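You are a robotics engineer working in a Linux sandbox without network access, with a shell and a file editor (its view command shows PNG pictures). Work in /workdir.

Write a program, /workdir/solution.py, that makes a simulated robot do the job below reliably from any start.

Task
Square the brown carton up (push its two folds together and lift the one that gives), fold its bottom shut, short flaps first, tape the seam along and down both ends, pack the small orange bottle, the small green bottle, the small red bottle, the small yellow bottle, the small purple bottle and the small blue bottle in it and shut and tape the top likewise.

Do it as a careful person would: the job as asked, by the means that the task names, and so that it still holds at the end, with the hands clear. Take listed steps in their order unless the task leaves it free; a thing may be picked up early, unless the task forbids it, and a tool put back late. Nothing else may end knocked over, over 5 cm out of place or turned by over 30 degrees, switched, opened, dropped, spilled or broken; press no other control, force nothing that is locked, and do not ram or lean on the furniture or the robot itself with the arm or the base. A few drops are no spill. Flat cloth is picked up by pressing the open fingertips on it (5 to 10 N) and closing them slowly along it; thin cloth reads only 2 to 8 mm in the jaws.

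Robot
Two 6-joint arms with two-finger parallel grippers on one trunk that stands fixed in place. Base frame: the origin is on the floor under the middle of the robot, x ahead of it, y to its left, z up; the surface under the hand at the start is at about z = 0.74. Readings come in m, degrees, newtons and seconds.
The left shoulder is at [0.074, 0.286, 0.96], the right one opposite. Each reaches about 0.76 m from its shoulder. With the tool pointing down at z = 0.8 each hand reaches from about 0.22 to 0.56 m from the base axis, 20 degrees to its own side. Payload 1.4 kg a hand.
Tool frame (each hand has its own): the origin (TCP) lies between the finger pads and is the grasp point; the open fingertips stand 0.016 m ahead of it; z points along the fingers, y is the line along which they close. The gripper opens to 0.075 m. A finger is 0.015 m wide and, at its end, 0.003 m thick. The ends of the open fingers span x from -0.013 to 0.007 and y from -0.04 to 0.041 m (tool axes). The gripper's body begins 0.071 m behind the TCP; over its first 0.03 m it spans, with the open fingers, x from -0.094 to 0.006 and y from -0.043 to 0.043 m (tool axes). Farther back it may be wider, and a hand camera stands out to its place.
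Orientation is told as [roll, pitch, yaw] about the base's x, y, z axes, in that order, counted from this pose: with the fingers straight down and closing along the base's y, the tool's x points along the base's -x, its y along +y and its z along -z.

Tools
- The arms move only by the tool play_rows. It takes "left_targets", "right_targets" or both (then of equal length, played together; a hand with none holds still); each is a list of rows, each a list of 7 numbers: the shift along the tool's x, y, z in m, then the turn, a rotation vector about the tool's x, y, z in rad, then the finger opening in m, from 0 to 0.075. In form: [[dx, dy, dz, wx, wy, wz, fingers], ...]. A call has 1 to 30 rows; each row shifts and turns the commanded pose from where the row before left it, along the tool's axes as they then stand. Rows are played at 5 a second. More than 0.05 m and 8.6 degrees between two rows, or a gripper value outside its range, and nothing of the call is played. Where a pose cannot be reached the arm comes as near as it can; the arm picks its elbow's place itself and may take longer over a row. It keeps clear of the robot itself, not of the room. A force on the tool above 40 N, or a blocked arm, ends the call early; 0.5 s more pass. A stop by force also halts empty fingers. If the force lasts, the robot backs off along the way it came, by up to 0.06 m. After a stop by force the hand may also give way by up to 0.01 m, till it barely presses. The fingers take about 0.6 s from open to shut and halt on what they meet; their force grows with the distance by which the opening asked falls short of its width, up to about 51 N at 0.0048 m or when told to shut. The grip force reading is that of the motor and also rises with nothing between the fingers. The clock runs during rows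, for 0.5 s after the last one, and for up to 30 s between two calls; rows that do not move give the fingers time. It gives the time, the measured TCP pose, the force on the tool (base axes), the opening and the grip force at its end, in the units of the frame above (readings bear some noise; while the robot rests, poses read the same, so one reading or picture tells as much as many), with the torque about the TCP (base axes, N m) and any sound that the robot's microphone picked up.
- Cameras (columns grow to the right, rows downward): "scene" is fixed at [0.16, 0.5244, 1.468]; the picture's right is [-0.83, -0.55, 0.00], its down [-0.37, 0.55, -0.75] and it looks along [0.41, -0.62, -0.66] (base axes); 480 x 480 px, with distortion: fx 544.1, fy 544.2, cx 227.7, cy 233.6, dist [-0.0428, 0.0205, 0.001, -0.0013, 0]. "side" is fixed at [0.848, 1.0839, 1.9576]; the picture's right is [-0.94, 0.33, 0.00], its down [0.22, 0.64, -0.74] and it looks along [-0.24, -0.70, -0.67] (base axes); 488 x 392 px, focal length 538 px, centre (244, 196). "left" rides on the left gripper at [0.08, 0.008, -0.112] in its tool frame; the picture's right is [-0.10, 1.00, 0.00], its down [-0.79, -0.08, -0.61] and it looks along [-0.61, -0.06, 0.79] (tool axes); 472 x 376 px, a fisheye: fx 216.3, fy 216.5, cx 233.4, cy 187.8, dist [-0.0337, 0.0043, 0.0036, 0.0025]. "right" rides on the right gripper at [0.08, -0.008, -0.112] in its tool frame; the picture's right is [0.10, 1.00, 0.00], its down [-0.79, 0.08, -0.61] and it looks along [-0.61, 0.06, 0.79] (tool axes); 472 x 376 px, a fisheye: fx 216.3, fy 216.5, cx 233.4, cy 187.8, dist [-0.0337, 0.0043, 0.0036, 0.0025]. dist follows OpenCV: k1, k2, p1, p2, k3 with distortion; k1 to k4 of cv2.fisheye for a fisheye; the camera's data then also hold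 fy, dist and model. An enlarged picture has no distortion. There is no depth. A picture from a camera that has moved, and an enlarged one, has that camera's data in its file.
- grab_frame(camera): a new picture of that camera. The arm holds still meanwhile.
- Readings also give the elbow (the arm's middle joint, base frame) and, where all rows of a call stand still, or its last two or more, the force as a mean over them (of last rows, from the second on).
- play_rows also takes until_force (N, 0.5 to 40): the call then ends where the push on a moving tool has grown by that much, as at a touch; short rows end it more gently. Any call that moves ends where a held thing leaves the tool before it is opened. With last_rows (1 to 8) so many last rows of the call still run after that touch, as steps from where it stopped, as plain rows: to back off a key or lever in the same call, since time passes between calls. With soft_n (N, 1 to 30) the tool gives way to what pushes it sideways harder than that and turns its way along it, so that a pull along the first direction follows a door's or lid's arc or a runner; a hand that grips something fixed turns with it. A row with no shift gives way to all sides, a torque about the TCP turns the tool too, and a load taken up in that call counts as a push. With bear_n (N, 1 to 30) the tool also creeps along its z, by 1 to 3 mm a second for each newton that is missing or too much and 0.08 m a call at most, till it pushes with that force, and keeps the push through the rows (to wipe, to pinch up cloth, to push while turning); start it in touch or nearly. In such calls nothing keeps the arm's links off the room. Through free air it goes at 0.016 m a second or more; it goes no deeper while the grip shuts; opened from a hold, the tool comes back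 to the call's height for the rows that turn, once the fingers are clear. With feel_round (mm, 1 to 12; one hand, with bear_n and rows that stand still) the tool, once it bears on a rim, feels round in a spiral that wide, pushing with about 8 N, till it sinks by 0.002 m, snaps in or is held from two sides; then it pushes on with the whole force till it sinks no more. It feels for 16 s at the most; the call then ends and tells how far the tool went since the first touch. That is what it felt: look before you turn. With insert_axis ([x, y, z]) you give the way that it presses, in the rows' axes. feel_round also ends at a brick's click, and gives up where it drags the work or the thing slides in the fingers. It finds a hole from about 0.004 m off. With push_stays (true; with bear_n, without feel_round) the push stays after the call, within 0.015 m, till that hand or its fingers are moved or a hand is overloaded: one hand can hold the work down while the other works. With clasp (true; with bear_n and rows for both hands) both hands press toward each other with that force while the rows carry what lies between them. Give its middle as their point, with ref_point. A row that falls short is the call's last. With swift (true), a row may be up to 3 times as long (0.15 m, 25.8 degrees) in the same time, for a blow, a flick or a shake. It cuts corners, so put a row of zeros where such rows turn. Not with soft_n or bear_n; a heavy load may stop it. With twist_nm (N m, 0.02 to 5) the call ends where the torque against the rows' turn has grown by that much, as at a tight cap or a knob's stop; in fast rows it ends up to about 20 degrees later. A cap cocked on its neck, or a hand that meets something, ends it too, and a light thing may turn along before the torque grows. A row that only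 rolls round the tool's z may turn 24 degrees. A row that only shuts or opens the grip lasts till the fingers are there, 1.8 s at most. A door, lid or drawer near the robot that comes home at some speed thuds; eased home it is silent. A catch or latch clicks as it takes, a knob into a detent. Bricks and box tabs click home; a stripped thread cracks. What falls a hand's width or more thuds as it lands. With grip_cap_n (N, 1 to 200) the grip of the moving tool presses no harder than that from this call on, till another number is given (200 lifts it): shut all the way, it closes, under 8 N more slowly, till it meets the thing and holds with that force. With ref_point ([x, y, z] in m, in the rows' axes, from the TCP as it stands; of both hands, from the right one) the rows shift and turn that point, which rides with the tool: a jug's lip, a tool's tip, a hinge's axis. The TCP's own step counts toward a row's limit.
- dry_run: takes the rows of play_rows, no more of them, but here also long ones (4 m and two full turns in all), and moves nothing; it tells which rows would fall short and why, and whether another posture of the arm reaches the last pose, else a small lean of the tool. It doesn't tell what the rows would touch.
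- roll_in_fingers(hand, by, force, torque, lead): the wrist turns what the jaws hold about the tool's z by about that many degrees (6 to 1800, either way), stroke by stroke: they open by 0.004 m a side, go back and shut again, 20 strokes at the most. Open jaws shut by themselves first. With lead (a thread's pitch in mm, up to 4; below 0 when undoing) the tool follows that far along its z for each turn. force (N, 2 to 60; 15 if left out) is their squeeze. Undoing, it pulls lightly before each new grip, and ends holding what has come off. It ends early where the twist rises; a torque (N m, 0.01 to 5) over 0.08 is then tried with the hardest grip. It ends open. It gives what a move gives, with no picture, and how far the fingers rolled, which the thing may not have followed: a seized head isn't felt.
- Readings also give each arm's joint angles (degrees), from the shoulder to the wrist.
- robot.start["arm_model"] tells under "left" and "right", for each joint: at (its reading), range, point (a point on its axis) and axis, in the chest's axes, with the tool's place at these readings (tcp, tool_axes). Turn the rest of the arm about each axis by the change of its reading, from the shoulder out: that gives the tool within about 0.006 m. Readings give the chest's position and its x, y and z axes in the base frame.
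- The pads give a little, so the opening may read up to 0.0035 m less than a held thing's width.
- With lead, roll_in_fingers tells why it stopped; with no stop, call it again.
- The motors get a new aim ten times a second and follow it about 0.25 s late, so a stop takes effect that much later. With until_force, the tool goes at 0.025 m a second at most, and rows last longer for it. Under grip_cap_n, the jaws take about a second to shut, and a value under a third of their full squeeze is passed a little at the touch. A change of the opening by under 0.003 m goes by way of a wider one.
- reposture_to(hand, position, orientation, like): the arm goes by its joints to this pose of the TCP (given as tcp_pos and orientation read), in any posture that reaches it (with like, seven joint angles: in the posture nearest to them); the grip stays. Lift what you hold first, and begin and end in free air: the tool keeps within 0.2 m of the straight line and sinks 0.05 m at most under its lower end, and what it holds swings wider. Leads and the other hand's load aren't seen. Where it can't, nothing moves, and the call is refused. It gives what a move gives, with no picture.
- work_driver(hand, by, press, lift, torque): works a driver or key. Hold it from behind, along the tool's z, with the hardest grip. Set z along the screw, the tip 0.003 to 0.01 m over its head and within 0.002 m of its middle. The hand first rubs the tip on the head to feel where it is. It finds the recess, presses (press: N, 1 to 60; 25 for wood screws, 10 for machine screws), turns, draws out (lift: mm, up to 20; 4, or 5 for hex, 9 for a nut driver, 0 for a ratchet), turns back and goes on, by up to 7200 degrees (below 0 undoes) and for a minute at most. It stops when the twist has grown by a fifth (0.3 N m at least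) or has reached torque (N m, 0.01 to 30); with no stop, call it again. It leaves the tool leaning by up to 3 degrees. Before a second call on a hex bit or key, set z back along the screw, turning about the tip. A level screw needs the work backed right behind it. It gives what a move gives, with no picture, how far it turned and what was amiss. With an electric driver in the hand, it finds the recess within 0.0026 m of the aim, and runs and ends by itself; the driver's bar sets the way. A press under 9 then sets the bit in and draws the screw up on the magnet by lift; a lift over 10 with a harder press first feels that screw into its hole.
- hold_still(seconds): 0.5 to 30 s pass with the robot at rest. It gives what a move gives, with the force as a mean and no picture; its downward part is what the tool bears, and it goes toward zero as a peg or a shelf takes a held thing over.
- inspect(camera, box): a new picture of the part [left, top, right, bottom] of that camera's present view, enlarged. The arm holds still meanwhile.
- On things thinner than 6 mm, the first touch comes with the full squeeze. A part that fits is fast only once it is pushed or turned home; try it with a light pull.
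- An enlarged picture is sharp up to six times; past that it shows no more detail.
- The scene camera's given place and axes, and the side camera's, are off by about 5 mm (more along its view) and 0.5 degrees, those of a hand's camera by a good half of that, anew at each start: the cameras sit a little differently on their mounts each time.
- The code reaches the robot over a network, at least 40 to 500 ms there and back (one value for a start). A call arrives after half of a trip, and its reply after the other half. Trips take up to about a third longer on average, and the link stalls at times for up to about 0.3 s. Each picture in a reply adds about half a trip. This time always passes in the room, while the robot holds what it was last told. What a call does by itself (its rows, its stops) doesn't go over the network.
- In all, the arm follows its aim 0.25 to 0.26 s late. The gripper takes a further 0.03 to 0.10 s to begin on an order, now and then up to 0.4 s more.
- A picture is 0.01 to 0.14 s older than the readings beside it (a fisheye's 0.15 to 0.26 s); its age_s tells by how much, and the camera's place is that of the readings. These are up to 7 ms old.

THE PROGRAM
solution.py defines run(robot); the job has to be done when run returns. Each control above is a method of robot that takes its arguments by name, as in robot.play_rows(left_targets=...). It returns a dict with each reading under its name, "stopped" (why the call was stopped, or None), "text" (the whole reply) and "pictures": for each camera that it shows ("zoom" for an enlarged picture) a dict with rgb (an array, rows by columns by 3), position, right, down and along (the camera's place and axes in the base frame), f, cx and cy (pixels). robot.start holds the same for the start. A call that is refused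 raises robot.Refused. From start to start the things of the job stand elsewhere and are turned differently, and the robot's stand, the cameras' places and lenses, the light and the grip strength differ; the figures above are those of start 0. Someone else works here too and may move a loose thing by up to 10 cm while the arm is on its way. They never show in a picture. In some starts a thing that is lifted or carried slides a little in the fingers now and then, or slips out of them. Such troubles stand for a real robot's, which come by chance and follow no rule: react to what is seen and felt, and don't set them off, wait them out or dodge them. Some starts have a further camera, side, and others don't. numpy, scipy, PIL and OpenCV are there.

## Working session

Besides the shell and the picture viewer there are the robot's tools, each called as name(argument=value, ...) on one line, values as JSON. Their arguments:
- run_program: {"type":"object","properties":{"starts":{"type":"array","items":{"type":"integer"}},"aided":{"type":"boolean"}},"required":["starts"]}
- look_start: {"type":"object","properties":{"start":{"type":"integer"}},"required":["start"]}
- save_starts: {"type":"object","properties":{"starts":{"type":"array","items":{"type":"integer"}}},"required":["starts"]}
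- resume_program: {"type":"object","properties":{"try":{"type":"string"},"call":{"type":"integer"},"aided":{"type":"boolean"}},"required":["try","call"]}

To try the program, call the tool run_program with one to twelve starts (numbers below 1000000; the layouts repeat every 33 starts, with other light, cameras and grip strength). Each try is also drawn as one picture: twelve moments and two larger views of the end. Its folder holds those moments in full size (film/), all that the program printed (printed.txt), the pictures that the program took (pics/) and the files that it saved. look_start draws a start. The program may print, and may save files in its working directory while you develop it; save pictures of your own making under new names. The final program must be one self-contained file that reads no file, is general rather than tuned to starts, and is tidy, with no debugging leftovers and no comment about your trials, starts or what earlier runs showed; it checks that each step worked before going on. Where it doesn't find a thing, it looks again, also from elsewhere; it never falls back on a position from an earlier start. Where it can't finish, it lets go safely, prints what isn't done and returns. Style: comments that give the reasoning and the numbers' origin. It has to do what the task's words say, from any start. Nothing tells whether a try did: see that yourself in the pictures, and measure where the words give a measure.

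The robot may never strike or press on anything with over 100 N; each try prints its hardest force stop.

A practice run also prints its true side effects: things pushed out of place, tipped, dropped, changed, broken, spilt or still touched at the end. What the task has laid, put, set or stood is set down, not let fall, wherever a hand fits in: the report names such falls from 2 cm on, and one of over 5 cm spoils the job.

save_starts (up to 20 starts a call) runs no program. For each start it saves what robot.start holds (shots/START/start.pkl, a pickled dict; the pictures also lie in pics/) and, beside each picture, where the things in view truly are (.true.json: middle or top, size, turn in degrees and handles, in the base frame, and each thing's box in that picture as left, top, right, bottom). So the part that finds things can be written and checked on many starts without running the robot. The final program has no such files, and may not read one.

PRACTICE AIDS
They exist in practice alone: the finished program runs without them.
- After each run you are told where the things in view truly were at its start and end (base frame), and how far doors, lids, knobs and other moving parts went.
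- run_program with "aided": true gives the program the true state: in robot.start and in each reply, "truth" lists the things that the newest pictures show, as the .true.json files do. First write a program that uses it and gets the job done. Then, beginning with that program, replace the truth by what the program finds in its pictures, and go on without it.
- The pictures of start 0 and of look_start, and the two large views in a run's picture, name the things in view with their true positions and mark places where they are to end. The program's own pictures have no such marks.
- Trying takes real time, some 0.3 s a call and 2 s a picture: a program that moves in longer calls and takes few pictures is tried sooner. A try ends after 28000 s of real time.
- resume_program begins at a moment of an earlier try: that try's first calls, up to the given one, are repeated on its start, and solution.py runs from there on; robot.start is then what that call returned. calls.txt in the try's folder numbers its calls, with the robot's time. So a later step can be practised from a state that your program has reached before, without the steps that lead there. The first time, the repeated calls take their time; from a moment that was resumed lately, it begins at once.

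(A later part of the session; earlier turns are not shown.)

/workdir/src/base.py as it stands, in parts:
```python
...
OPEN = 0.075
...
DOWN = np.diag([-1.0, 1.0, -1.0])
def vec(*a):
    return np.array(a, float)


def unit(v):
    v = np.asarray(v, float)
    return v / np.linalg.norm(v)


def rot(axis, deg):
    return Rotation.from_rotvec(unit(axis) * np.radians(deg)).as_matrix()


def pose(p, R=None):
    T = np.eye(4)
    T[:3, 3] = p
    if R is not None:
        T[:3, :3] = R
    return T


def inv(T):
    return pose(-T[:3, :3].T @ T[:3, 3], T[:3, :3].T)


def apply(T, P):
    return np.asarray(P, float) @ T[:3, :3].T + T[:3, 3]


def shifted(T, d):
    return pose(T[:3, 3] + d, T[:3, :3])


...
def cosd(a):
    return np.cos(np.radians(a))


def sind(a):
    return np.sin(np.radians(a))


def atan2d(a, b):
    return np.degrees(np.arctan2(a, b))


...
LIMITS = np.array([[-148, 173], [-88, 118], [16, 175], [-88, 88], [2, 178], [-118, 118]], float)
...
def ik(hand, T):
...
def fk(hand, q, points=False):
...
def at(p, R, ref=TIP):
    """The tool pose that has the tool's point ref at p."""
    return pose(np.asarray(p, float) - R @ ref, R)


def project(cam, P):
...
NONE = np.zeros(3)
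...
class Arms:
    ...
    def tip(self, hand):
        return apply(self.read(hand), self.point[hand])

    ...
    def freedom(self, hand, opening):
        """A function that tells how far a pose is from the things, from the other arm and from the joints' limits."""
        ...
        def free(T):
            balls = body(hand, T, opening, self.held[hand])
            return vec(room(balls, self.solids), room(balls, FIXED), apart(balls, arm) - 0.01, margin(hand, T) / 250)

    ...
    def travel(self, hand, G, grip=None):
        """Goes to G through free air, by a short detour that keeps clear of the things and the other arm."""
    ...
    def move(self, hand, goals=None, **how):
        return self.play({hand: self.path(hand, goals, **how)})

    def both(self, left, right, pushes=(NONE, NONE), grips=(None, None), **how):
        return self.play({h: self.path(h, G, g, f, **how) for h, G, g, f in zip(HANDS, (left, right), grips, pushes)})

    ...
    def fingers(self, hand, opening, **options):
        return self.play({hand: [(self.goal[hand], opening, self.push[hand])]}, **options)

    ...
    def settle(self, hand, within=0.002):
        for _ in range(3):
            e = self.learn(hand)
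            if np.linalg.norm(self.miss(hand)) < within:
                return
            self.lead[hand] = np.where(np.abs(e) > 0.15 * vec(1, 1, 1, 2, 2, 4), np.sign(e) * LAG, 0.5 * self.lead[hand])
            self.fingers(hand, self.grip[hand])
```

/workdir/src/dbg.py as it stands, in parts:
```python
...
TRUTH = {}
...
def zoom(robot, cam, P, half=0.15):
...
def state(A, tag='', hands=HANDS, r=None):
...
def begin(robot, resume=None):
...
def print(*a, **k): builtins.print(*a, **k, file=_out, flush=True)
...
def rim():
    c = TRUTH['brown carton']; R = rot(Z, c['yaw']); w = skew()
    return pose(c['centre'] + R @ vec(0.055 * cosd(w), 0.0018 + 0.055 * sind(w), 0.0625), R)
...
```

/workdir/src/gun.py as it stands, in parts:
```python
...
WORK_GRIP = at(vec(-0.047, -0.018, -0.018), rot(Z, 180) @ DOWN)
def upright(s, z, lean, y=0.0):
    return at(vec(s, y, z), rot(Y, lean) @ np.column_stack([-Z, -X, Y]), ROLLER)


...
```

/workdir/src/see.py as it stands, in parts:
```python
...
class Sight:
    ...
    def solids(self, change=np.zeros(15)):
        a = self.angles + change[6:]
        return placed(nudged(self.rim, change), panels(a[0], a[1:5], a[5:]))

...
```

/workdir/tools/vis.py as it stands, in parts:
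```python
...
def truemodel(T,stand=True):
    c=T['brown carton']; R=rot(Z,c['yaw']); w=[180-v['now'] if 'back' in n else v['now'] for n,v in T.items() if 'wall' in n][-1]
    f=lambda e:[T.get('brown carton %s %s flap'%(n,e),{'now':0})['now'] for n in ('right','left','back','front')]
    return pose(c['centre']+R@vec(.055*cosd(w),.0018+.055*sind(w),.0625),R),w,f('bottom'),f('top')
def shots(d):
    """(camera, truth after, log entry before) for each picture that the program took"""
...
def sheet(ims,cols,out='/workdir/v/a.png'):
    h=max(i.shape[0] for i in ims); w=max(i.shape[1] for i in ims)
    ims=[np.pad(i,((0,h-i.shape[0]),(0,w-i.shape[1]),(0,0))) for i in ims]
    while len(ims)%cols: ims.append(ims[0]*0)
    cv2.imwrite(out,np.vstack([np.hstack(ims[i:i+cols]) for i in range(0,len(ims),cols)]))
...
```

View /workdir/v/a.png

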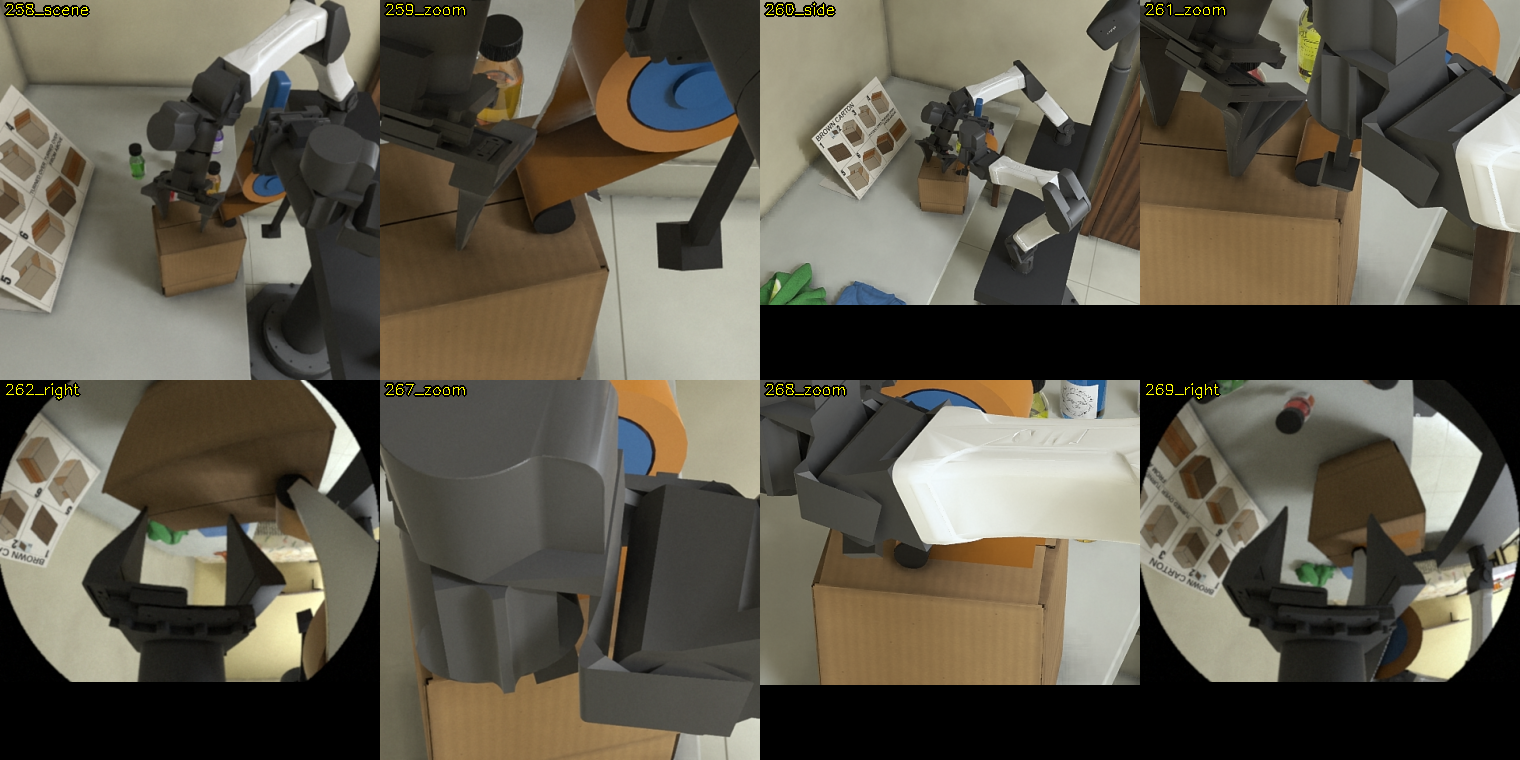

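```bash
cd /workdir
cat > src/e15.py <<'E'

def run(robot):
    robot, A = begin(robot, (39, 211)); S = robot.S
    try:
        Q = lambda: S.rim @ pose(NONE, rot(Z, 180))
        U = lambda s, z, lean, y=0.0: Q() @ upright(s, z, lean, y) @ WORK_GRIP
        e = Q()[:3, 0]
        def pics(s): zoom(robot, 'side', apply(Q(), vec(s, 0, -0.02)), 0.1); robot.grab_frame(camera='right')
        where = lambda: apply(inv(Q()), A.tip('left'))
        A.move('left', U(0.06, 0.016, 52), push=-7 * Z + 2 * e, speed=0.03, spin=15); state(A, 'lean', ['left'])
        R = Q() @ at(vec(-0.02, -0.04, 0.0035), rot(Z, 70) @ rot(Y, -35) @ DOWN)
        A.fingers('right', 0); A.travel('right', shifted(R, 0.015 * Z)); A.settle('right'); A.move('right', R, push=-14 * Z, speed=0.03); state(A, 'holder')
        z0 = where()[2]
        for s in np.arange(0.08, 0.125, 0.006):
            A.move('left', U(s, 0.013, 52), push=-3 * Z + 2 * e, speed=0.03); state(A, 'edge %s' % where().round(3), ['left'])
            if where()[2] < z0 - 0.012: break
        A.both(U(0.097, -0.015, 52), None, (-6 * e - 2 * Z, -14 * Z + 3 * e), speed=0.02); state(A, 'wall %s' % where().round(3))
        pics(0.08)
        for z in (-0.04, -0.07):
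            A.move('left', U(0.097, z, 52), push=-6 * e - 2 * Z, speed=0.03); state(A, 'down %s' % where().round(3), ['left'])
        pics(0.08)
        for lean in (40, 28, 16):
            T = Q() @ at(vec(0.085, -0.046, 0)[[0, 2, 1]], upright(0, 0, lean)[:3, :3], vec(0.131, -0.025, 0)) @ WORK_GRIP
            A.move('left', T, push=-6 * e - 2 * Z, speed=0.03, spin=15); state(A, 'tilt %s' % where().round(3), ['left'])
        pics(0.08)
        A.both(shifted(T, 0.03 * e), None, (NONE, -14 * Z), speed=0.02); state(A, 'off %s' % where().round(3), ['left'])
        pics(0.08); A.fingers('left', 0); state(A, 'end')
    except Trouble: zoom(robot, 'side', vec(0.42, 0.09, 0.9), 0.3)
E
tools/mk base.py see.py dbg.py gun.py e15.py; cd tools; time python3 mock.py 26 | grep -v name
```

```text
mock 26 ok 43 s 239 calls
real	0m2.135s
user	0m2.070s
sys	0m0.141s
```

resume_program(try="039_start26", call=211, aided=true)

```text
start 26: the program ran to its end; ended at 398 s after 25 calls; force stops 0; side effects: order carton back bottom is still touched; tape gun is still touched; picture: runs/040_start26/film.png
truly, at the start (base frame, m): brown carton middle [0.453, 0.131, 0.742], turned -90.0 degrees; small orange bottle middle [0.37, -0.137, 0.793], turned -54.0 degrees; brown carton inside top [0.397, 0.131, 0.798], turned -90.0 degrees; small green bottle middle [0.567, -0.192, 0.793], turned -57.0 degrees; small red bottle middle [0.482, -0.103, 0.793], turned -4.0 degrees; small yellow bottle middle [0.449, -0.196, 0.793], turned 25.0 degrees; small purple bottle middle [0.359, -0.297, 0.793], turned -174.0 degrees; small blue bottle middle [0.421, -0.268, 0.793], turned 178.0 degrees; brown carton back bottom flap middle [0.363, 0.021, 0.749],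 turned to 0.0 degrees (shut 90.0, open 0.0); brown carton front bottom flap middle [0.363, 0.131, 0.742], turned to 0.0 degrees (shut 90.0, open 0.0); brown carton left bottom flap middle [0.366, 0.156, 0.748], turned to 0.0 degrees (shut 90.0, open 0.0); brown carton back wall middle [0.454, 0.021, 0.749], turned to 178.0 degrees (shut 90.0, open 0.0); brown carton left wall middle [0.453, 0.156, 0.748], turned to 2.0 degrees (shut 90.0, open 0.0); brown carton back top flap middle [0.545, 0.022, 0.749], turned to 0.0 degrees (shut 90.0, open 0.0); brown carton left top flap middle [0.54, 0.157, 0.748], turned to 0.0 degrees (shut 90.0, open 0.0); brown carton front top flap middle [0.544, 0.131, 0.742], turned to 0.0 degrees (shut 90.0, open 0.0)
truly, at the end (base frame, m): brown carton middle [0.389, 0.135, 0.858], turned -161.0 degrees; small orange bottle middle [0.37, -0.137, 0.793], turned -54.0 degrees; brown carton inside top [0.407, 0.081, 0.915], turned -161.0 degrees; small green bottle middle [0.567, -0.192, 0.793], turned -57.0 degrees; small red bottle middle [0.483, -0.102, 0.793], turned -4.0 degrees; small yellow bottle middle [0.449, -0.196, 0.793], turned 25.0 degrees; small purple bottle middle [0.359, -0.297, 0.793], turned -174.0 degrees; small blue bottle middle [0.421, -0.268, 0.793], turned 178.0 degrees; brown carton back bottom flap middle [0.41, 0.052, 0.921], turned to 90.3 degrees (shut 90.0, open 0.0); brown carton right bottom flap middle [0.353, 0.061, 0.917], turned to 89.9 degrees (shut 90.0, open 0.0); blue tape gun middle [0.529, 0.113, 1.008], turned -170.0 degrees; brown carton front bottom flap middle [0.397, 0.108, 0.921], turned to 90.1 degrees (shut 90.0, open 0.0); brown carton back wall middle [0.419, 0.025, 0.858], turned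 to 93.4 degrees (shut 90.0, open 0.0); brown carton left bottom flap middle [0.454, 0.098, 0.917], turned to 89.9 degrees (shut 90.0, open 0.0); brown carton right wall middle [0.326, 0.054, 0.858], turned to 86.6 degrees (shut 90.0, open 0.0); brown carton left wall middle [0.481, 0.106, 0.858], turned to 86.6 degrees (shut 90.0, open 0.0)
truly, parts that move: brown carton back bottom flap turns from 90 (shut) to 0 (open) degrees: 0 at the start, 0 to 90.4 on the way, 90.3 at the end; brown carton front bottom flap turns from 90 (shut) to 0 (open) degrees: 0 at the start, 0 to 90.4 on the way, 90.1 at the end; brown carton left bottom flap turns from 90 (shut) to 0 (open) degrees: 0 at the start, 0 to 90 on the way, 89.9 at the end; brown carton back wall turns from 90 (shut) to 0 (open) degrees: 178 at the start, 93.4 to 178 on the way, 93.4 at the end; brown carton left wall turns from 90 (shut) to 0 (open) degrees: 2 at the start, 2 to 86.6 on the way, 86.6 at the end; brown carton back top flap turns from 90 (shut) to 0 (open) degrees: 0 at the start, 0 to 0 on the way, 0 at the end; brown carton left top flap turns from 90 (shut) to 0 (open) degrees: 0 at the start, 0 to 0 on the way, 0 at the end; brown carton front top flap turns from 90 (shut) to 0 (open) degrees: 0 at the start, 0 to 0 on the way, 0 at the end
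```

```bash
cd /workdir; cat $(tools/last 1)/out.txt | sed 's/bB90 W86 fB90 lB90 rB90//; s/w21.8//'; tools/show 8 4 380
```

```text
lean #212 | l e(13 8 -4; 1 -4 1) F(-3.4 -0.8 2.4)  | C [0.4, 0.132, 0.861] y-165 t90  | G [0.548, 0.119, 1.066] y-166 t89
      > heard: rip, rip
holder #218 | l e(14 8 -5; 1 -4 2) F(-2.9 0.4 2.4)  | r e(-9 -4 1; -1 1 0) F(-2.1 -0.7 20.0) w0.0 | C [0.397, 0.132, 0.858] y-165 t90  | G [0.549, 0.12, 1.066] y-166 t90
edge [ 0.105  0.004 -0.004] #219 | l e(23 10 -16; 2 -6 2) F(-2.7 0.1 -4.7)  | C [0.396, 0.132, 0.858] y-165 t90  | G [0.573, 0.125, 1.052] y-165 t89
wall [ 0.091  0.007 -0.019] #220 | l e(-7 5 -4; 0 -1 -2) F(1.9 0.2 -3.3)  | r e(-7 -5 1; -1 1 -0) F(-4.9 -2.2 17.8) w0.0 | C [0.396, 0.132, 0.858] y-165 t90  | G [0.575, 0.128, 1.029] y-168 t89
      > heard: rip
down [ 0.091  0.008 -0.041] #224 | l e(-8 6 -1; 0 -1 -2) F(5.5 1.2 -2.8)  | C [0.396, 0.133, 0.858] y-165 t90  | G [0.574, 0.128, 1.008] y-168 t89
      > heard: rip
down [ 0.09   0.007 -0.071] #225 | l e(-8 5 -1; 0 -0 -2) F(5.5 1.1 -2.8)  | C [0.396, 0.133, 0.858] y-165 t90  | G [0.575, 0.128, 0.978] y-168 t89
tilt [ 0.088  0.007 -0.073] #228 | l e(-12 4 -1; -1 4 1) F(9.9 2.4 -2.0)  | C [0.39, 0.134, 0.858] y-162 t90  | G [0.555, 0.126, 0.984] y-166 t89
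tilt [ 0.1    0.007 -0.064] #229 | l e(-5 6 4; -1 2 1) F(8.9 3.0 1.2)  | C [0.389, 0.135, 0.858] y-161 t90  | G [0.534, 0.121, 1.003] y-166 t89
tilt [ 0.108  0.003 -0.051] #230 | l e(0 3 13; -1 1 2) F(9.3 2.8 2.6)  | C [0.389, 0.135, 0.858] y-161 t90 bB90 W87 fB90 lB90 rB90 | G [0.509, 0.112, 1.02] y-164 t90
off [ 0.134  0.006 -0.063] #233 | l e(-5 5 1; 0 1 -0) F(-3.0 0.4 -4.7)  | C [0.389, 0.135, 0.858] y-161 t90 bB90 W87 fB90 lB90 rB90 | G [0.529, 0.113, 1.008] y-170 t89
end #236 | l e(-4 5 1; 0 0 -0) F(-2.5 -0.1 -4.2)  | r e(-10 -3 1; -0 2 -0) F(-1.0 -1.3 18.6) w0.0 | C [0.389, 0.135, 0.858] y-161 t90 bB90 W87 fB90 lB90 rB90 | G [0.529, 0.113, 1.008] y-170 t89
```

View /workdir/v/a.png

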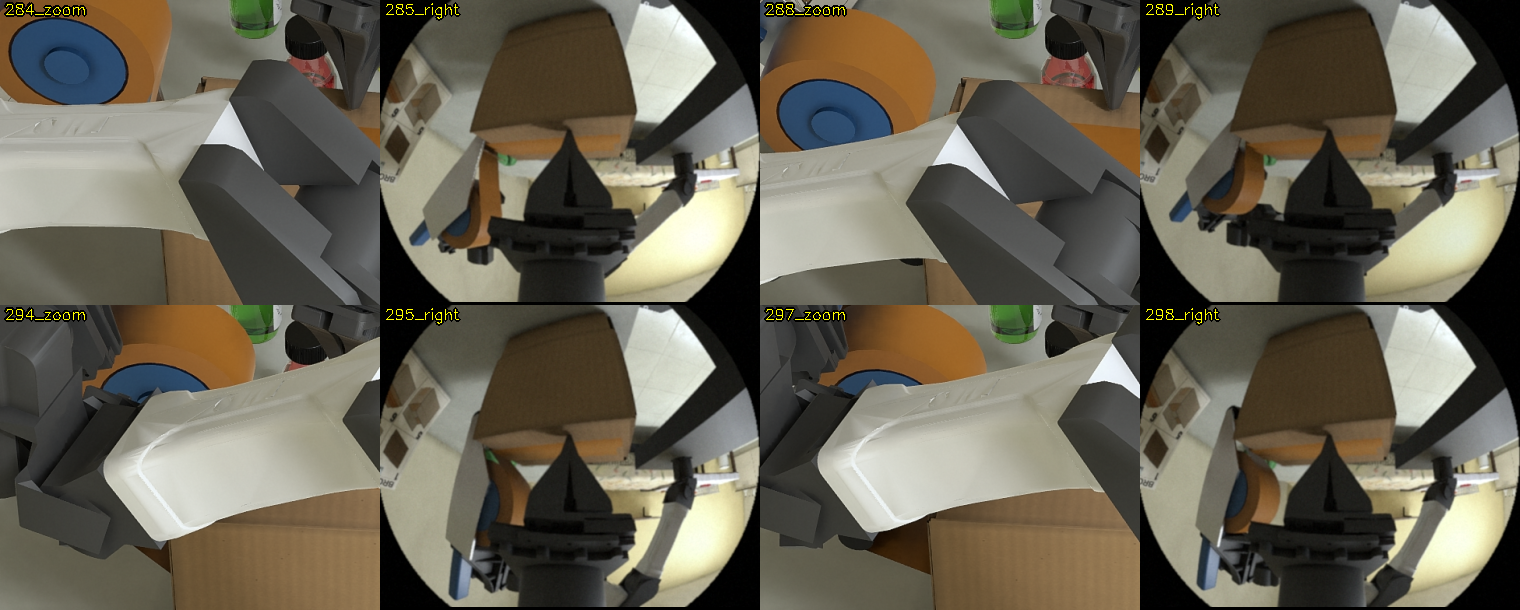

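```bash
cd /workdir; cat > src/e15.py <<'E'

def run(robot):
    robot, A = begin(robot, (40, 225)); S = robot.S
    try:
        Q = lambda: S.rim @ pose(NONE, rot(Z, 180))
        U = lambda s, z, lean, y=0.0: Q() @ upright(s, z, lean, y) @ WORK_GRIP
        B = lambda s, z, lean: Q() @ at(vec(s, 0, z), upright(0, 0, lean)[:3, :3], vec(0.131, -0.025, 0)) @ WORK_GRIP
        e = Q()[:3, 0]
        def pics(s): zoom(robot, 'side', apply(Q(), vec(s, 0, -0.08)), 0.07)
        where = lambda: apply(inv(Q()), A.tip('left'))
        A.both(U(0.1, -0.07, 52), None, (NONE, -12 * Z), speed=0.02); state(A, 'free %s' % where().round(3), ['left'])
        A.move('left', U(0.1, -0.105, 52), push=-2 * Z, speed=0.02); state(A, 'lower %s' % where().round(3), ['left']); pics(0.09)
        for s, lean in ((0.093, 40), (0.098, 28), (0.11, 16), (0.125, 0), (0.14, -20)):
            A.move('left', B(s, -0.085, lean), push=-2 * Z, speed=0.03, spin=20); state(A, 'tilt %s' % where().round(3), ['left']); pics(0.1)
        A.move('left', B(0.18, -0.1, -20), speed=0.05); state(A, 'away %s' % where().round(3), ['left']); pics(0.12)
        A.fingers('left', 0); state(A, 'end')
    except Trouble: zoom(robot, 'side', vec(0.42, 0.09, 0.9), 0.3)
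E
sed -i 's/(0.093, 40), (0.098, 28), (0.11, 16), (0.125, 0), (0.14, -20)/(0.095, 40), (0.112, 30), (0.135, 20), (0.165, 5)/; s/B(0.18, -0.1, -20)/B(0.2, -0.11, 0)/' src/e15.py
tools/mk base.py see.py dbg.py gun.py e15.py; cd tools; time python3 mock.py 26 | grep -v name
python3 - <<'E'
from an import *
for s,l in ((0.095, 40), (0.112, 30), (0.135, 20), (0.165, 5)):
    c=vec(s,-.085)+.094*vec(sind(l),cosd(l))+.034*vec(-cosd(l),sind(l))
    print(l,'roll clear',round(np.linalg.norm(np.maximum(c-(.0835,.0035),0))-.054,3),'wrap',round(atan2d(.035,s-.0835)-48-l))
E
```

```text
mock 26 ok 16 s 239 calls
40 roll clear -0.008 wrap -16
30 roll clear -0.007 wrap -27
20 roll clear -0.001 wrap -34
5 roll clear 0.002 wrap -30
real	0m0.569s
user	0m0.617s
sys	0m0.097s
```

```bash
cd /workdir/tools; python3 - <<'E'
from vis import *
P=shots(40); ims=[]
for c,T,l in P:
    if c['name'] in('297_zoom','288_zoom'):
        K,w,a,b=truemodel(T); im=c['rgb'][:,:,::-1].copy(); im=np.uint8(np.clip(im*1.5,0,255))
        for z in (0,-.025,-.05,-.075,-.1):
            q=project(c,apply(K,vec(-.0835,-.03,z))); cv2.circle(im,tuple(q.astype(int)),3,(0,255,0),-1)
        ims.append(cv2.resize(im,(600,600)))
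    if c['name']=='298_right': ims.append(cv2.resize(np.uint8(np.clip(c['rgb'][90:250,50:210,::-1]*1.6,0,255)),(600,600),interpolation=cv2.INTER_CUBIC))
sheet(ims,3)
E
```

```text
(no output)
```

View /workdir/v/a.png

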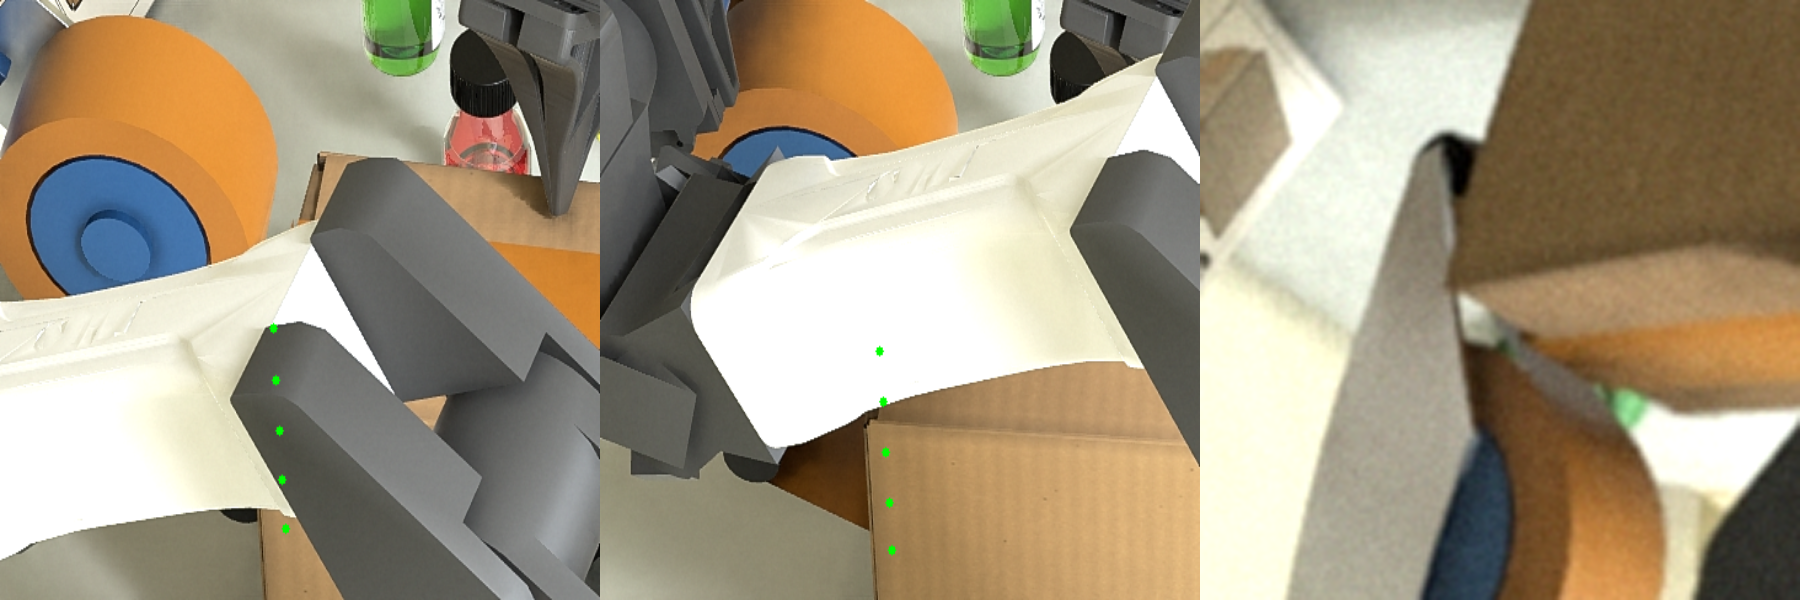

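```bash
cd /workdir; cat > src/e15.py <<'E'

def run(robot):
    robot, A = begin(robot, (40, 236)); S = robot.S
    try:
        Q = lambda: S.rim @ pose(NONE, rot(Z, 180))
        U = lambda s, z, lean, y=0.0: Q() @ upright(s, z, lean, y) @ WORK_GRIP
        def pics(): zoom(robot, 'side', apply(Q(), vec(0.13, 0, -0.07)), 0.075)
        where = lambda: apply(inv(Q()), A.tip('left'))
        for s, z, lean in ((0.15, -0.09, 16), (0.17, -0.11, 16), (0.19, -0.14, 10), (0.2, -0.145, 0), (0.24, -0.145, -20)):
            A.move('left', U(s, z, lean), speed=0.03, spin=20); state(A, 'at %s' % where().round(3), ['left']); pics()
        robot.grab_frame(camera='right'); A.fingers('left', 0); state(A, 'end')
    except Trouble: zoom(robot, 'side', vec(0.42, 0.09, 0.9), 0.3)
E
tools/mk base.py see.py dbg.py gun.py e15.py; cd tools; python3 mock.py 26 | grep -v name
```

```text
mock 26 ok 12 s 248 calls
```

resume_program(try="040_start26", call=236, aided=true)

```text
start 26: the program ran to its end; ended at 413 s after 13 calls; force stops 0; side effects: order carton back bottom is still touched; tape gun is still touched; picture: runs/041_start26/film.png
truly, at the start (base frame, m): brown carton middle [0.453, 0.131, 0.742], turned -90.0 degrees; small orange bottle middle [0.37, -0.137, 0.793], turned -54.0 degrees; brown carton inside top [0.397, 0.131, 0.798], turned -90.0 degrees; small green bottle middle [0.567, -0.192, 0.793], turned -57.0 degrees; small red bottle middle [0.482, -0.103, 0.793], turned -4.0 degrees; small yellow bottle middle [0.449, -0.196, 0.793], turned 25.0 degrees; small purple bottle middle [0.359, -0.297, 0.793], turned -174.0 degrees; small blue bottle middle [0.421, -0.268, 0.793], turned 178.0 degrees; brown carton back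 bottom flap middle [0.363, 0.021, 0.749], turned to 0.0 degrees (shut 90.0, open 0.0); brown carton front bottom flap middle [0.363, 0.131, 0.742], turned to 0.0 degrees (shut 90.0, open 0.0); brown carton left bottom flap middle [0.366, 0.156, 0.748], turned to 0.0 degrees (shut 90.0, open 0.0); brown carton back wall middle [0.454, 0.021, 0.749], turned to 178.0 degrees (shut 90.0, open 0.0); brown carton left wall middle [0.453, 0.156, 0.748], turned to 2.0 degrees (shut 90.0, open 0.0); brown carton back top flap middle [0.545, 0.022, 0.749], turned to 0.0 degrees (shut 90.0, open 0.0); brown carton left top flap middle [0.54, 0.157, 0.748], turned to 0.0 degrees (shut 90.0, open 0.0); brown carton front top flap middle [0.544, 0.131, 0.742], turned to 0.0 degrees (shut 90.0, open 0.0)
truly, at the end (base frame, m): brown carton middle [0.389, 0.135, 0.858], turned -161.0 degrees; small orange bottle middle [0.37, -0.137, 0.793], turned -54.0 degrees; brown carton inside top [0.407, 0.081, 0.915], turned -161.0 degrees; small green bottle middle [0.567, -0.192, 0.793], turned -57.0 degrees; small red bottle middle [0.483, -0.102, 0.793], turned -4.0 degrees; small yellow bottle middle [0.449, -0.196, 0.793], turned 25.0 degrees; small purple bottle middle [0.359, -0.297, 0.793], turned -174.0 degrees; small blue bottle middle [0.421, -0.268, 0.793], turned 178.0 degrees; brown carton back bottom flap middle [0.41, 0.052, 0.921], turned to 90.3 degrees (shut 90.0, open 0.0); brown carton right bottom flap middle [0.353, 0.061, 0.917], turned to 89.9 degrees (shut 90.0, open 0.0); blue tape gun middle [0.55, 0.119, 0.884], turned 18.0 degrees; brown carton front bottom flap middle [0.398, 0.108, 0.921], turned to 90.1 degrees (shut 90.0, open 0.0); brown carton back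 wall middle [0.419, 0.025, 0.858], turned to 93.4 degrees (shut 90.0, open 0.0); brown carton left bottom flap middle [0.454, 0.098, 0.917], turned to 89.9 degrees (shut 90.0, open 0.0); brown carton left wall middle [0.481, 0.106, 0.858], turned to 86.6 degrees (shut 90.0, open 0.0); brown carton right wall middle [0.326, 0.054, 0.858], turned to 86.6 degrees (shut 90.0, open 0.0)
truly, parts that move: brown carton back bottom flap turns from 90 (shut) to 0 (open) degrees: 0 at the start, 0 to 90.4 on the way, 90.3 at the end; brown carton front bottom flap turns from 90 (shut) to 0 (open) degrees: 0 at the start, 0 to 90.2 on the way, 90.1 at the end; brown carton left bottom flap turns from 90 (shut) to 0 (open) degrees: 0 at the start, 0 to 89.9 on the way, 89.9 at the end; brown carton back wall turns from 90 (shut) to 0 (open) degrees: 178 at the start, 93.4 to 178 on the way, 93.4 at the end; brown carton left wall turns from 90 (shut) to 0 (open) degrees: 2 at the start, 2 to 86.6 on the way, 86.6 at the end; brown carton back top flap turns from 90 (shut) to 0 (open) degrees: 0 at the start, -1 to 0.4 on the way, -0.4 at the end; brown carton left top flap turns from 90 (shut) to 0 (open) degrees: 0 at the start, 0 to 1.1 on the way, 1.1 at the end; brown carton front top flap turns from 90 (shut) to 0 (open) degrees: 0 at the start, 0 to 0 on the way, 0 at the end
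```

```bash
cd /workdir; cat $(tools/last 1)/out.txt | sed 's/bB90 W8. fB90 lB90 rB90//; s/w21.8//'; tools/show 6 3 420
```

```text
at [ 0.148  0.006 -0.086] #237 | l e(-3 5 4; 0 -0 -0) F(-2.8 -0.5 -3.9)  | C [0.389, 0.135, 0.858] y-161 t90 bB90 W87 fB90 rB90 | G [0.542, 0.117, 0.984] y-169 t89
at [ 0.17   0.005 -0.108] #240 | l e(-1 5 2; 0 -0 -0) F(-2.3 -0.1 -3.6)  | C [0.389, 0.135, 0.858] y-161 t90 bB90 W87 fB90 rB90 | G [0.563, 0.122, 0.962] y-169 t89
      > heard: snap
at [ 0.192  0.004 -0.135] #242 | l e(1 4 5; 0 -1 -0) F(-0.6 0.5 -2.5)  | C [0.389, 0.135, 0.858] y-161 t90 bB90 W87 fB90 rB90 | G [0.57, 0.124, 0.933] y-172 t89
at [ 0.199  0.005 -0.152] #244 | l e(-2 5 -7; 0 1 0) F(3.2 -0.4 -5.3)  | C [0.389, 0.135, 0.858] y-161 t90  | G [0.554, 0.122, 0.908] y134 t89
at [ 0.24   0.005 -0.152] #246 | l e(-1 5 -7; 0 1 0) F(1.1 0.6 -2.9)  | C [0.389, 0.135, 0.858] y-161 t90  | G [0.55, 0.119, 0.884] y18 t89
end #249 | l e(-1 4 -7; 0 1 0) F(0.8 -0.0 -4.1)  | r e(-9 -2 1; 0 2 -0) F(-1.3 -1.0 18.7) w0.0 | C [0.389, 0.135, 0.858] y-161 t90  | G [0.55, 0.119, 0.884] y18 t89
```

View /workdir/v/a.png

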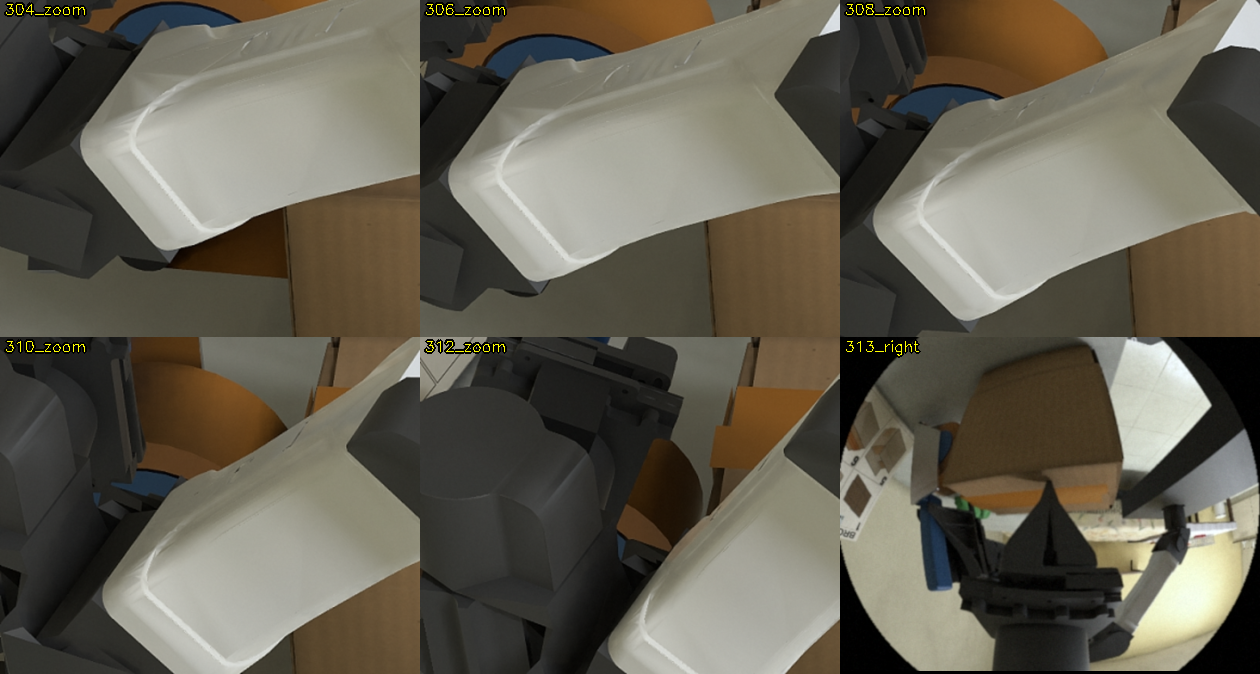

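```bash
cd /workdir
cat >> src/dbg.py <<'E'
def viewpoint(A, hand, P, normal, n=1500):
    rng = np.random.default_rng(1); free = A.freedom(hand, 0.075); best = (-9, ik(hand, A.goal[hand]))
    for i in range(n):
        q = np.clip(best[1] + rng.normal(size=6) * rng.choice([5, 15, 40]), *LIMITS.T); T = fk(hand, q); d = apply(T, vec(0.08, 0, -0.112)) - P
        v = -unit(d) @ T[:3, :3]
        s = min(unit(d) @ normal, 0.75) + 3 * min(v @ vec(-0.2, 0, 0.98) - 0.85, 0) - 2 * abs(np.linalg.norm(d) - 0.2)
        if s > best[0] and free(T).min() > 0.03: best = s, q
    return fk(hand, best[1])
def bottles(): return [(pose(vec(*t['centre'])), vec(0.021, 0.021, 0.054)) for n, t in TRUTH.items() if 'bottle' in n]
E
cat > src/e15.py <<'E'

def run(robot):
    robot, A = begin(robot, (41, 249)); S = robot.S
    try:
        S.rim = rim(); A.solids = S.solids() + bottles()
        Q = lambda: S.rim @ pose(NONE, rot(Z, 180)); e = Q()[:3, 0]
        U = lambda s, z, lean, y=0.0: Q() @ upright(s, z, lean, y) @ WORK_GRIP
        where = lambda: apply(inv(Q()), A.tip('left'))
        A.move('right', A.goal['right'] @ pose(-0.04 * Z), speed=0.05)
        A.travel('left', pose(vec(0.5, 0.36, 0.85), rot(Z, 80)) @ WORK_GRIP)
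        A.travel('right', viewpoint(A, 'right', apply(Q(), vec(0.085, 0, -0.04)), e), OPEN); robot.grab_frame(camera='right')
        zoom(robot, 'scene', Q()[:3, 3], 0.12); zoom(robot, 'side', Q()[:3, 3], 0.12)
        R = Q() @ at(vec(0.05, -0.03, 0.0035), rot(Z, 55) @ rot(Y, -35) @ DOWN)
        A.travel('right', shifted(R, 0.03 * Z), 0); A.move('right', R, push=-16 * Z, speed=0.03); state(A, 'holder')
        A.travel('left', U(-0.125, -0.05, -15)); A.move('left', U(-0.103, -0.05, -15), speed=0.04); A.settle('left')
        for f, z in ((5, -0.05), (5, -0.04), (8, -0.04), (8, -0.02), (8, -0.002)):
            A.both(U(-0.0955, z, -15), None, (f * e, -16 * Z - 0.6 * f * e), speed=0.02); state(A, 'wall %s' % where().round(3), ['left'])
        s0 = where()[0]
        for z in np.arange(0.003, 0.04, 0.005):
            A.both(U(-0.0955, z, -15), None, (3 * e, -14 * Z - e), speed=0.03); state(A, 'up %s' % where().round(3), ['left'])
            if where()[0] > s0 + 0.01: break
        A.move('left', U(-0.065, 0.018, -15), push=-8 * Z, speed=0.02); state(A, 'top', ['left'])
        A.move('left', U(-0.03, 0.018, -15), push=-8 * Z, speed=0.02); state(A, 'top', ['left'])
        for z in (0.05, 0.08, 0.11):
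            A.move('left', U(-0.03, z, -15), speed=0.04); state(A, 'lift', ['left'])
        zoom(robot, 'scene', Q()[:3, 3], 0.15)
        A.move('right', A.goal['right'] @ pose(-0.04 * Z), speed=0.05)
        A.travel('left', pose(vec(0.5, 0.36, 0.85), rot(Z, 80)) @ WORK_GRIP)
        A.travel('right', viewpoint(A, 'right', apply(Q(), vec(-0.085, 0, -0.04)), -e), OPEN); robot.grab_frame(camera='right')
        zoom(robot, 'scene', Q()[:3, 3], 0.12); A.fingers('left', 0); state(A, 'end')
    except Trouble: zoom(robot, 'side', vec(0.42, 0.09, 0.9), 0.3)
E
tools/mk base.py see.py dbg.py gun.py e15.py; cd tools; python3 mock.py 26 | grep -v name
```

```text
mock 26 ok 80 s 286 calls
```

resume_program(try="041_start26", call=249, aided=true)

```text
start 26: the program ran to its end; ended at 460 s after 18 calls; force stops 0; side effects: order carton back bottom is still touched; tape gun is still touched; tape gun does not stay where it was left; picture: runs/042_start26/film.png
truly, at the start (base frame, m): brown carton middle [0.453, 0.131, 0.742], turned -90.0 degrees; small orange bottle middle [0.37, -0.137, 0.793], turned -54.0 degrees; brown carton inside top [0.397, 0.131, 0.798], turned -90.0 degrees; small green bottle middle [0.567, -0.192, 0.793], turned -57.0 degrees; small red bottle middle [0.482, -0.103, 0.793], turned -4.0 degrees; small yellow bottle middle [0.449, -0.196, 0.793], turned 25.0 degrees; small purple bottle middle [0.359, -0.297, 0.793], turned -174.0 degrees; small blue bottle middle [0.421, -0.268, 0.793], turned 178.0 degrees; brown carton back bottom flap middle [0.363, 0.021, 0.749], turned to 0.0 degrees (shut 90.0, open 0.0); brown carton front bottom flap middle [0.363, 0.131, 0.742], turned to 0.0 degrees (shut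 90.0, open 0.0); brown carton left bottom flap middle [0.366, 0.156, 0.748], turned to 0.0 degrees (shut 90.0, open 0.0); brown carton back wall middle [0.454, 0.021, 0.749], turned to 178.0 degrees (shut 90.0, open 0.0); brown carton left wall middle [0.453, 0.156, 0.748], turned to 2.0 degrees (shut 90.0, open 0.0); brown carton back top flap middle [0.545, 0.022, 0.749], turned to 0.0 degrees (shut 90.0, open 0.0); brown carton left top flap middle [0.54, 0.157, 0.748], turned to 0.0 degrees (shut 90.0, open 0.0); brown carton front top flap middle [0.544, 0.131, 0.742], turned to 0.0 degrees (shut 90.0, open 0.0)
truly, at the end (base frame, m): brown carton middle [0.405, 0.126, 0.858], turned -169.0 degrees; small orange bottle middle [0.37, -0.137, 0.793], turned -54.0 degrees; brown carton inside top [0.416, 0.07, 0.915], turned -169.0 degrees; small green bottle middle [0.567, -0.192, 0.793], turned -57.0 degrees; small red bottle middle [0.483, -0.102, 0.793], turned -4.0 degrees; small yellow bottle middle [0.449, -0.196, 0.793], turned 25.0 degrees; small purple bottle middle [0.359, -0.297, 0.793], turned -174.0 degrees; small blue bottle middle [0.421, -0.268, 0.793], turned 178.0 degrees; brown carton left bottom flap middle [0.466, 0.081, 0.917], turned to 90.0 degrees (shut 90.0, open 0.0); brown carton back bottom flap middle [0.416, 0.041, 0.921], turned to 90.4 degrees (shut 90.0, open 0.0); brown carton front bottom flap middle [0.411, 0.098, 0.921], turned to 90.0 degrees (shut 90.0, open 0.0); blue tape gun middle [0.234, 0.032, 0.972], turned 42.0 degrees; brown carton left wall middle [0.494, 0.085, 0.858], turned to 86.6 degrees (shut 90.0, open 0.0); brown carton back wall middle [0.421, 0.013, 0.858], turned to 93.4 degrees (shut 90.0, open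 0.0); brown carton right bottom flap middle [0.361, 0.058, 0.917], turned to 90.0 degrees (shut 90.0, open 0.0); brown carton right wall middle [0.333, 0.054, 0.859], turned to 86.6 degrees (shut 90.0, open 0.0)
truly, parts that move: brown carton back bottom flap turns from 90 (shut) to 0 (open) degrees: 0 at the start, 0 to 90.4 on the way, 90.4 at the end; brown carton front bottom flap turns from 90 (shut) to 0 (open) degrees: 0 at the start, 0 to 90.1 on the way, 90 at the end; brown carton left bottom flap turns from 90 (shut) to 0 (open) degrees: 0 at the start, 0 to 90 on the way, 90 at the end; brown carton back wall turns from 90 (shut) to 0 (open) degrees: 178 at the start, 93.4 to 178 on the way, 93.4 at the end; brown carton left wall turns from 90 (shut) to 0 (open) degrees: 2 at the start, 2 to 86.6 on the way, 86.6 at the end; brown carton back top flap turns from 90 (shut) to 0 (open) degrees: 0 at the start, -0.4 to 1.1 on the way, 1.1 at the end; brown carton left top flap turns from 90 (shut) to 0 (open) degrees: 0 at the start, 0 to 1.1 on the way, 1.1 at the end; brown carton front top flap turns from 90 (shut) to 0 (open) degrees: 0 at the start, 0 to 0.9 on the way, 0.9 at the end
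```

```bash
cd /workdir; cat $(tools/last 1)/out.txt | sed 's/bB90 W8. fB90//; s/w21.8//'; tools/show 8 4 380
```

```text
holder #260 | l e(-5 3 -9; -1 1 0) F(1.7 -0.1 -4.0)  | r e(-9 -10 2; -1 1 -1) F(-1.1 -0.9 18.5) w0.0 | C [0.406, 0.125, 0.858] y-169 t90  lB90 rB90 | G [0.507, 0.354, 0.841] y79 t2
wall [-0.091  0.006 -0.054] #265 | l e(3 7 -4; 1 -0 1) F(-4.7 -0.6 -4.3)  | C [0.406, 0.125, 0.858] y-169 t90  lB90 rB90 | G [0.237, 0.024, 0.982] y26 t88
      > heard: rip
!! 460.1 stopped in row 5 (left hand): the arm was blocked; the commanded pose is now the measured one []
```

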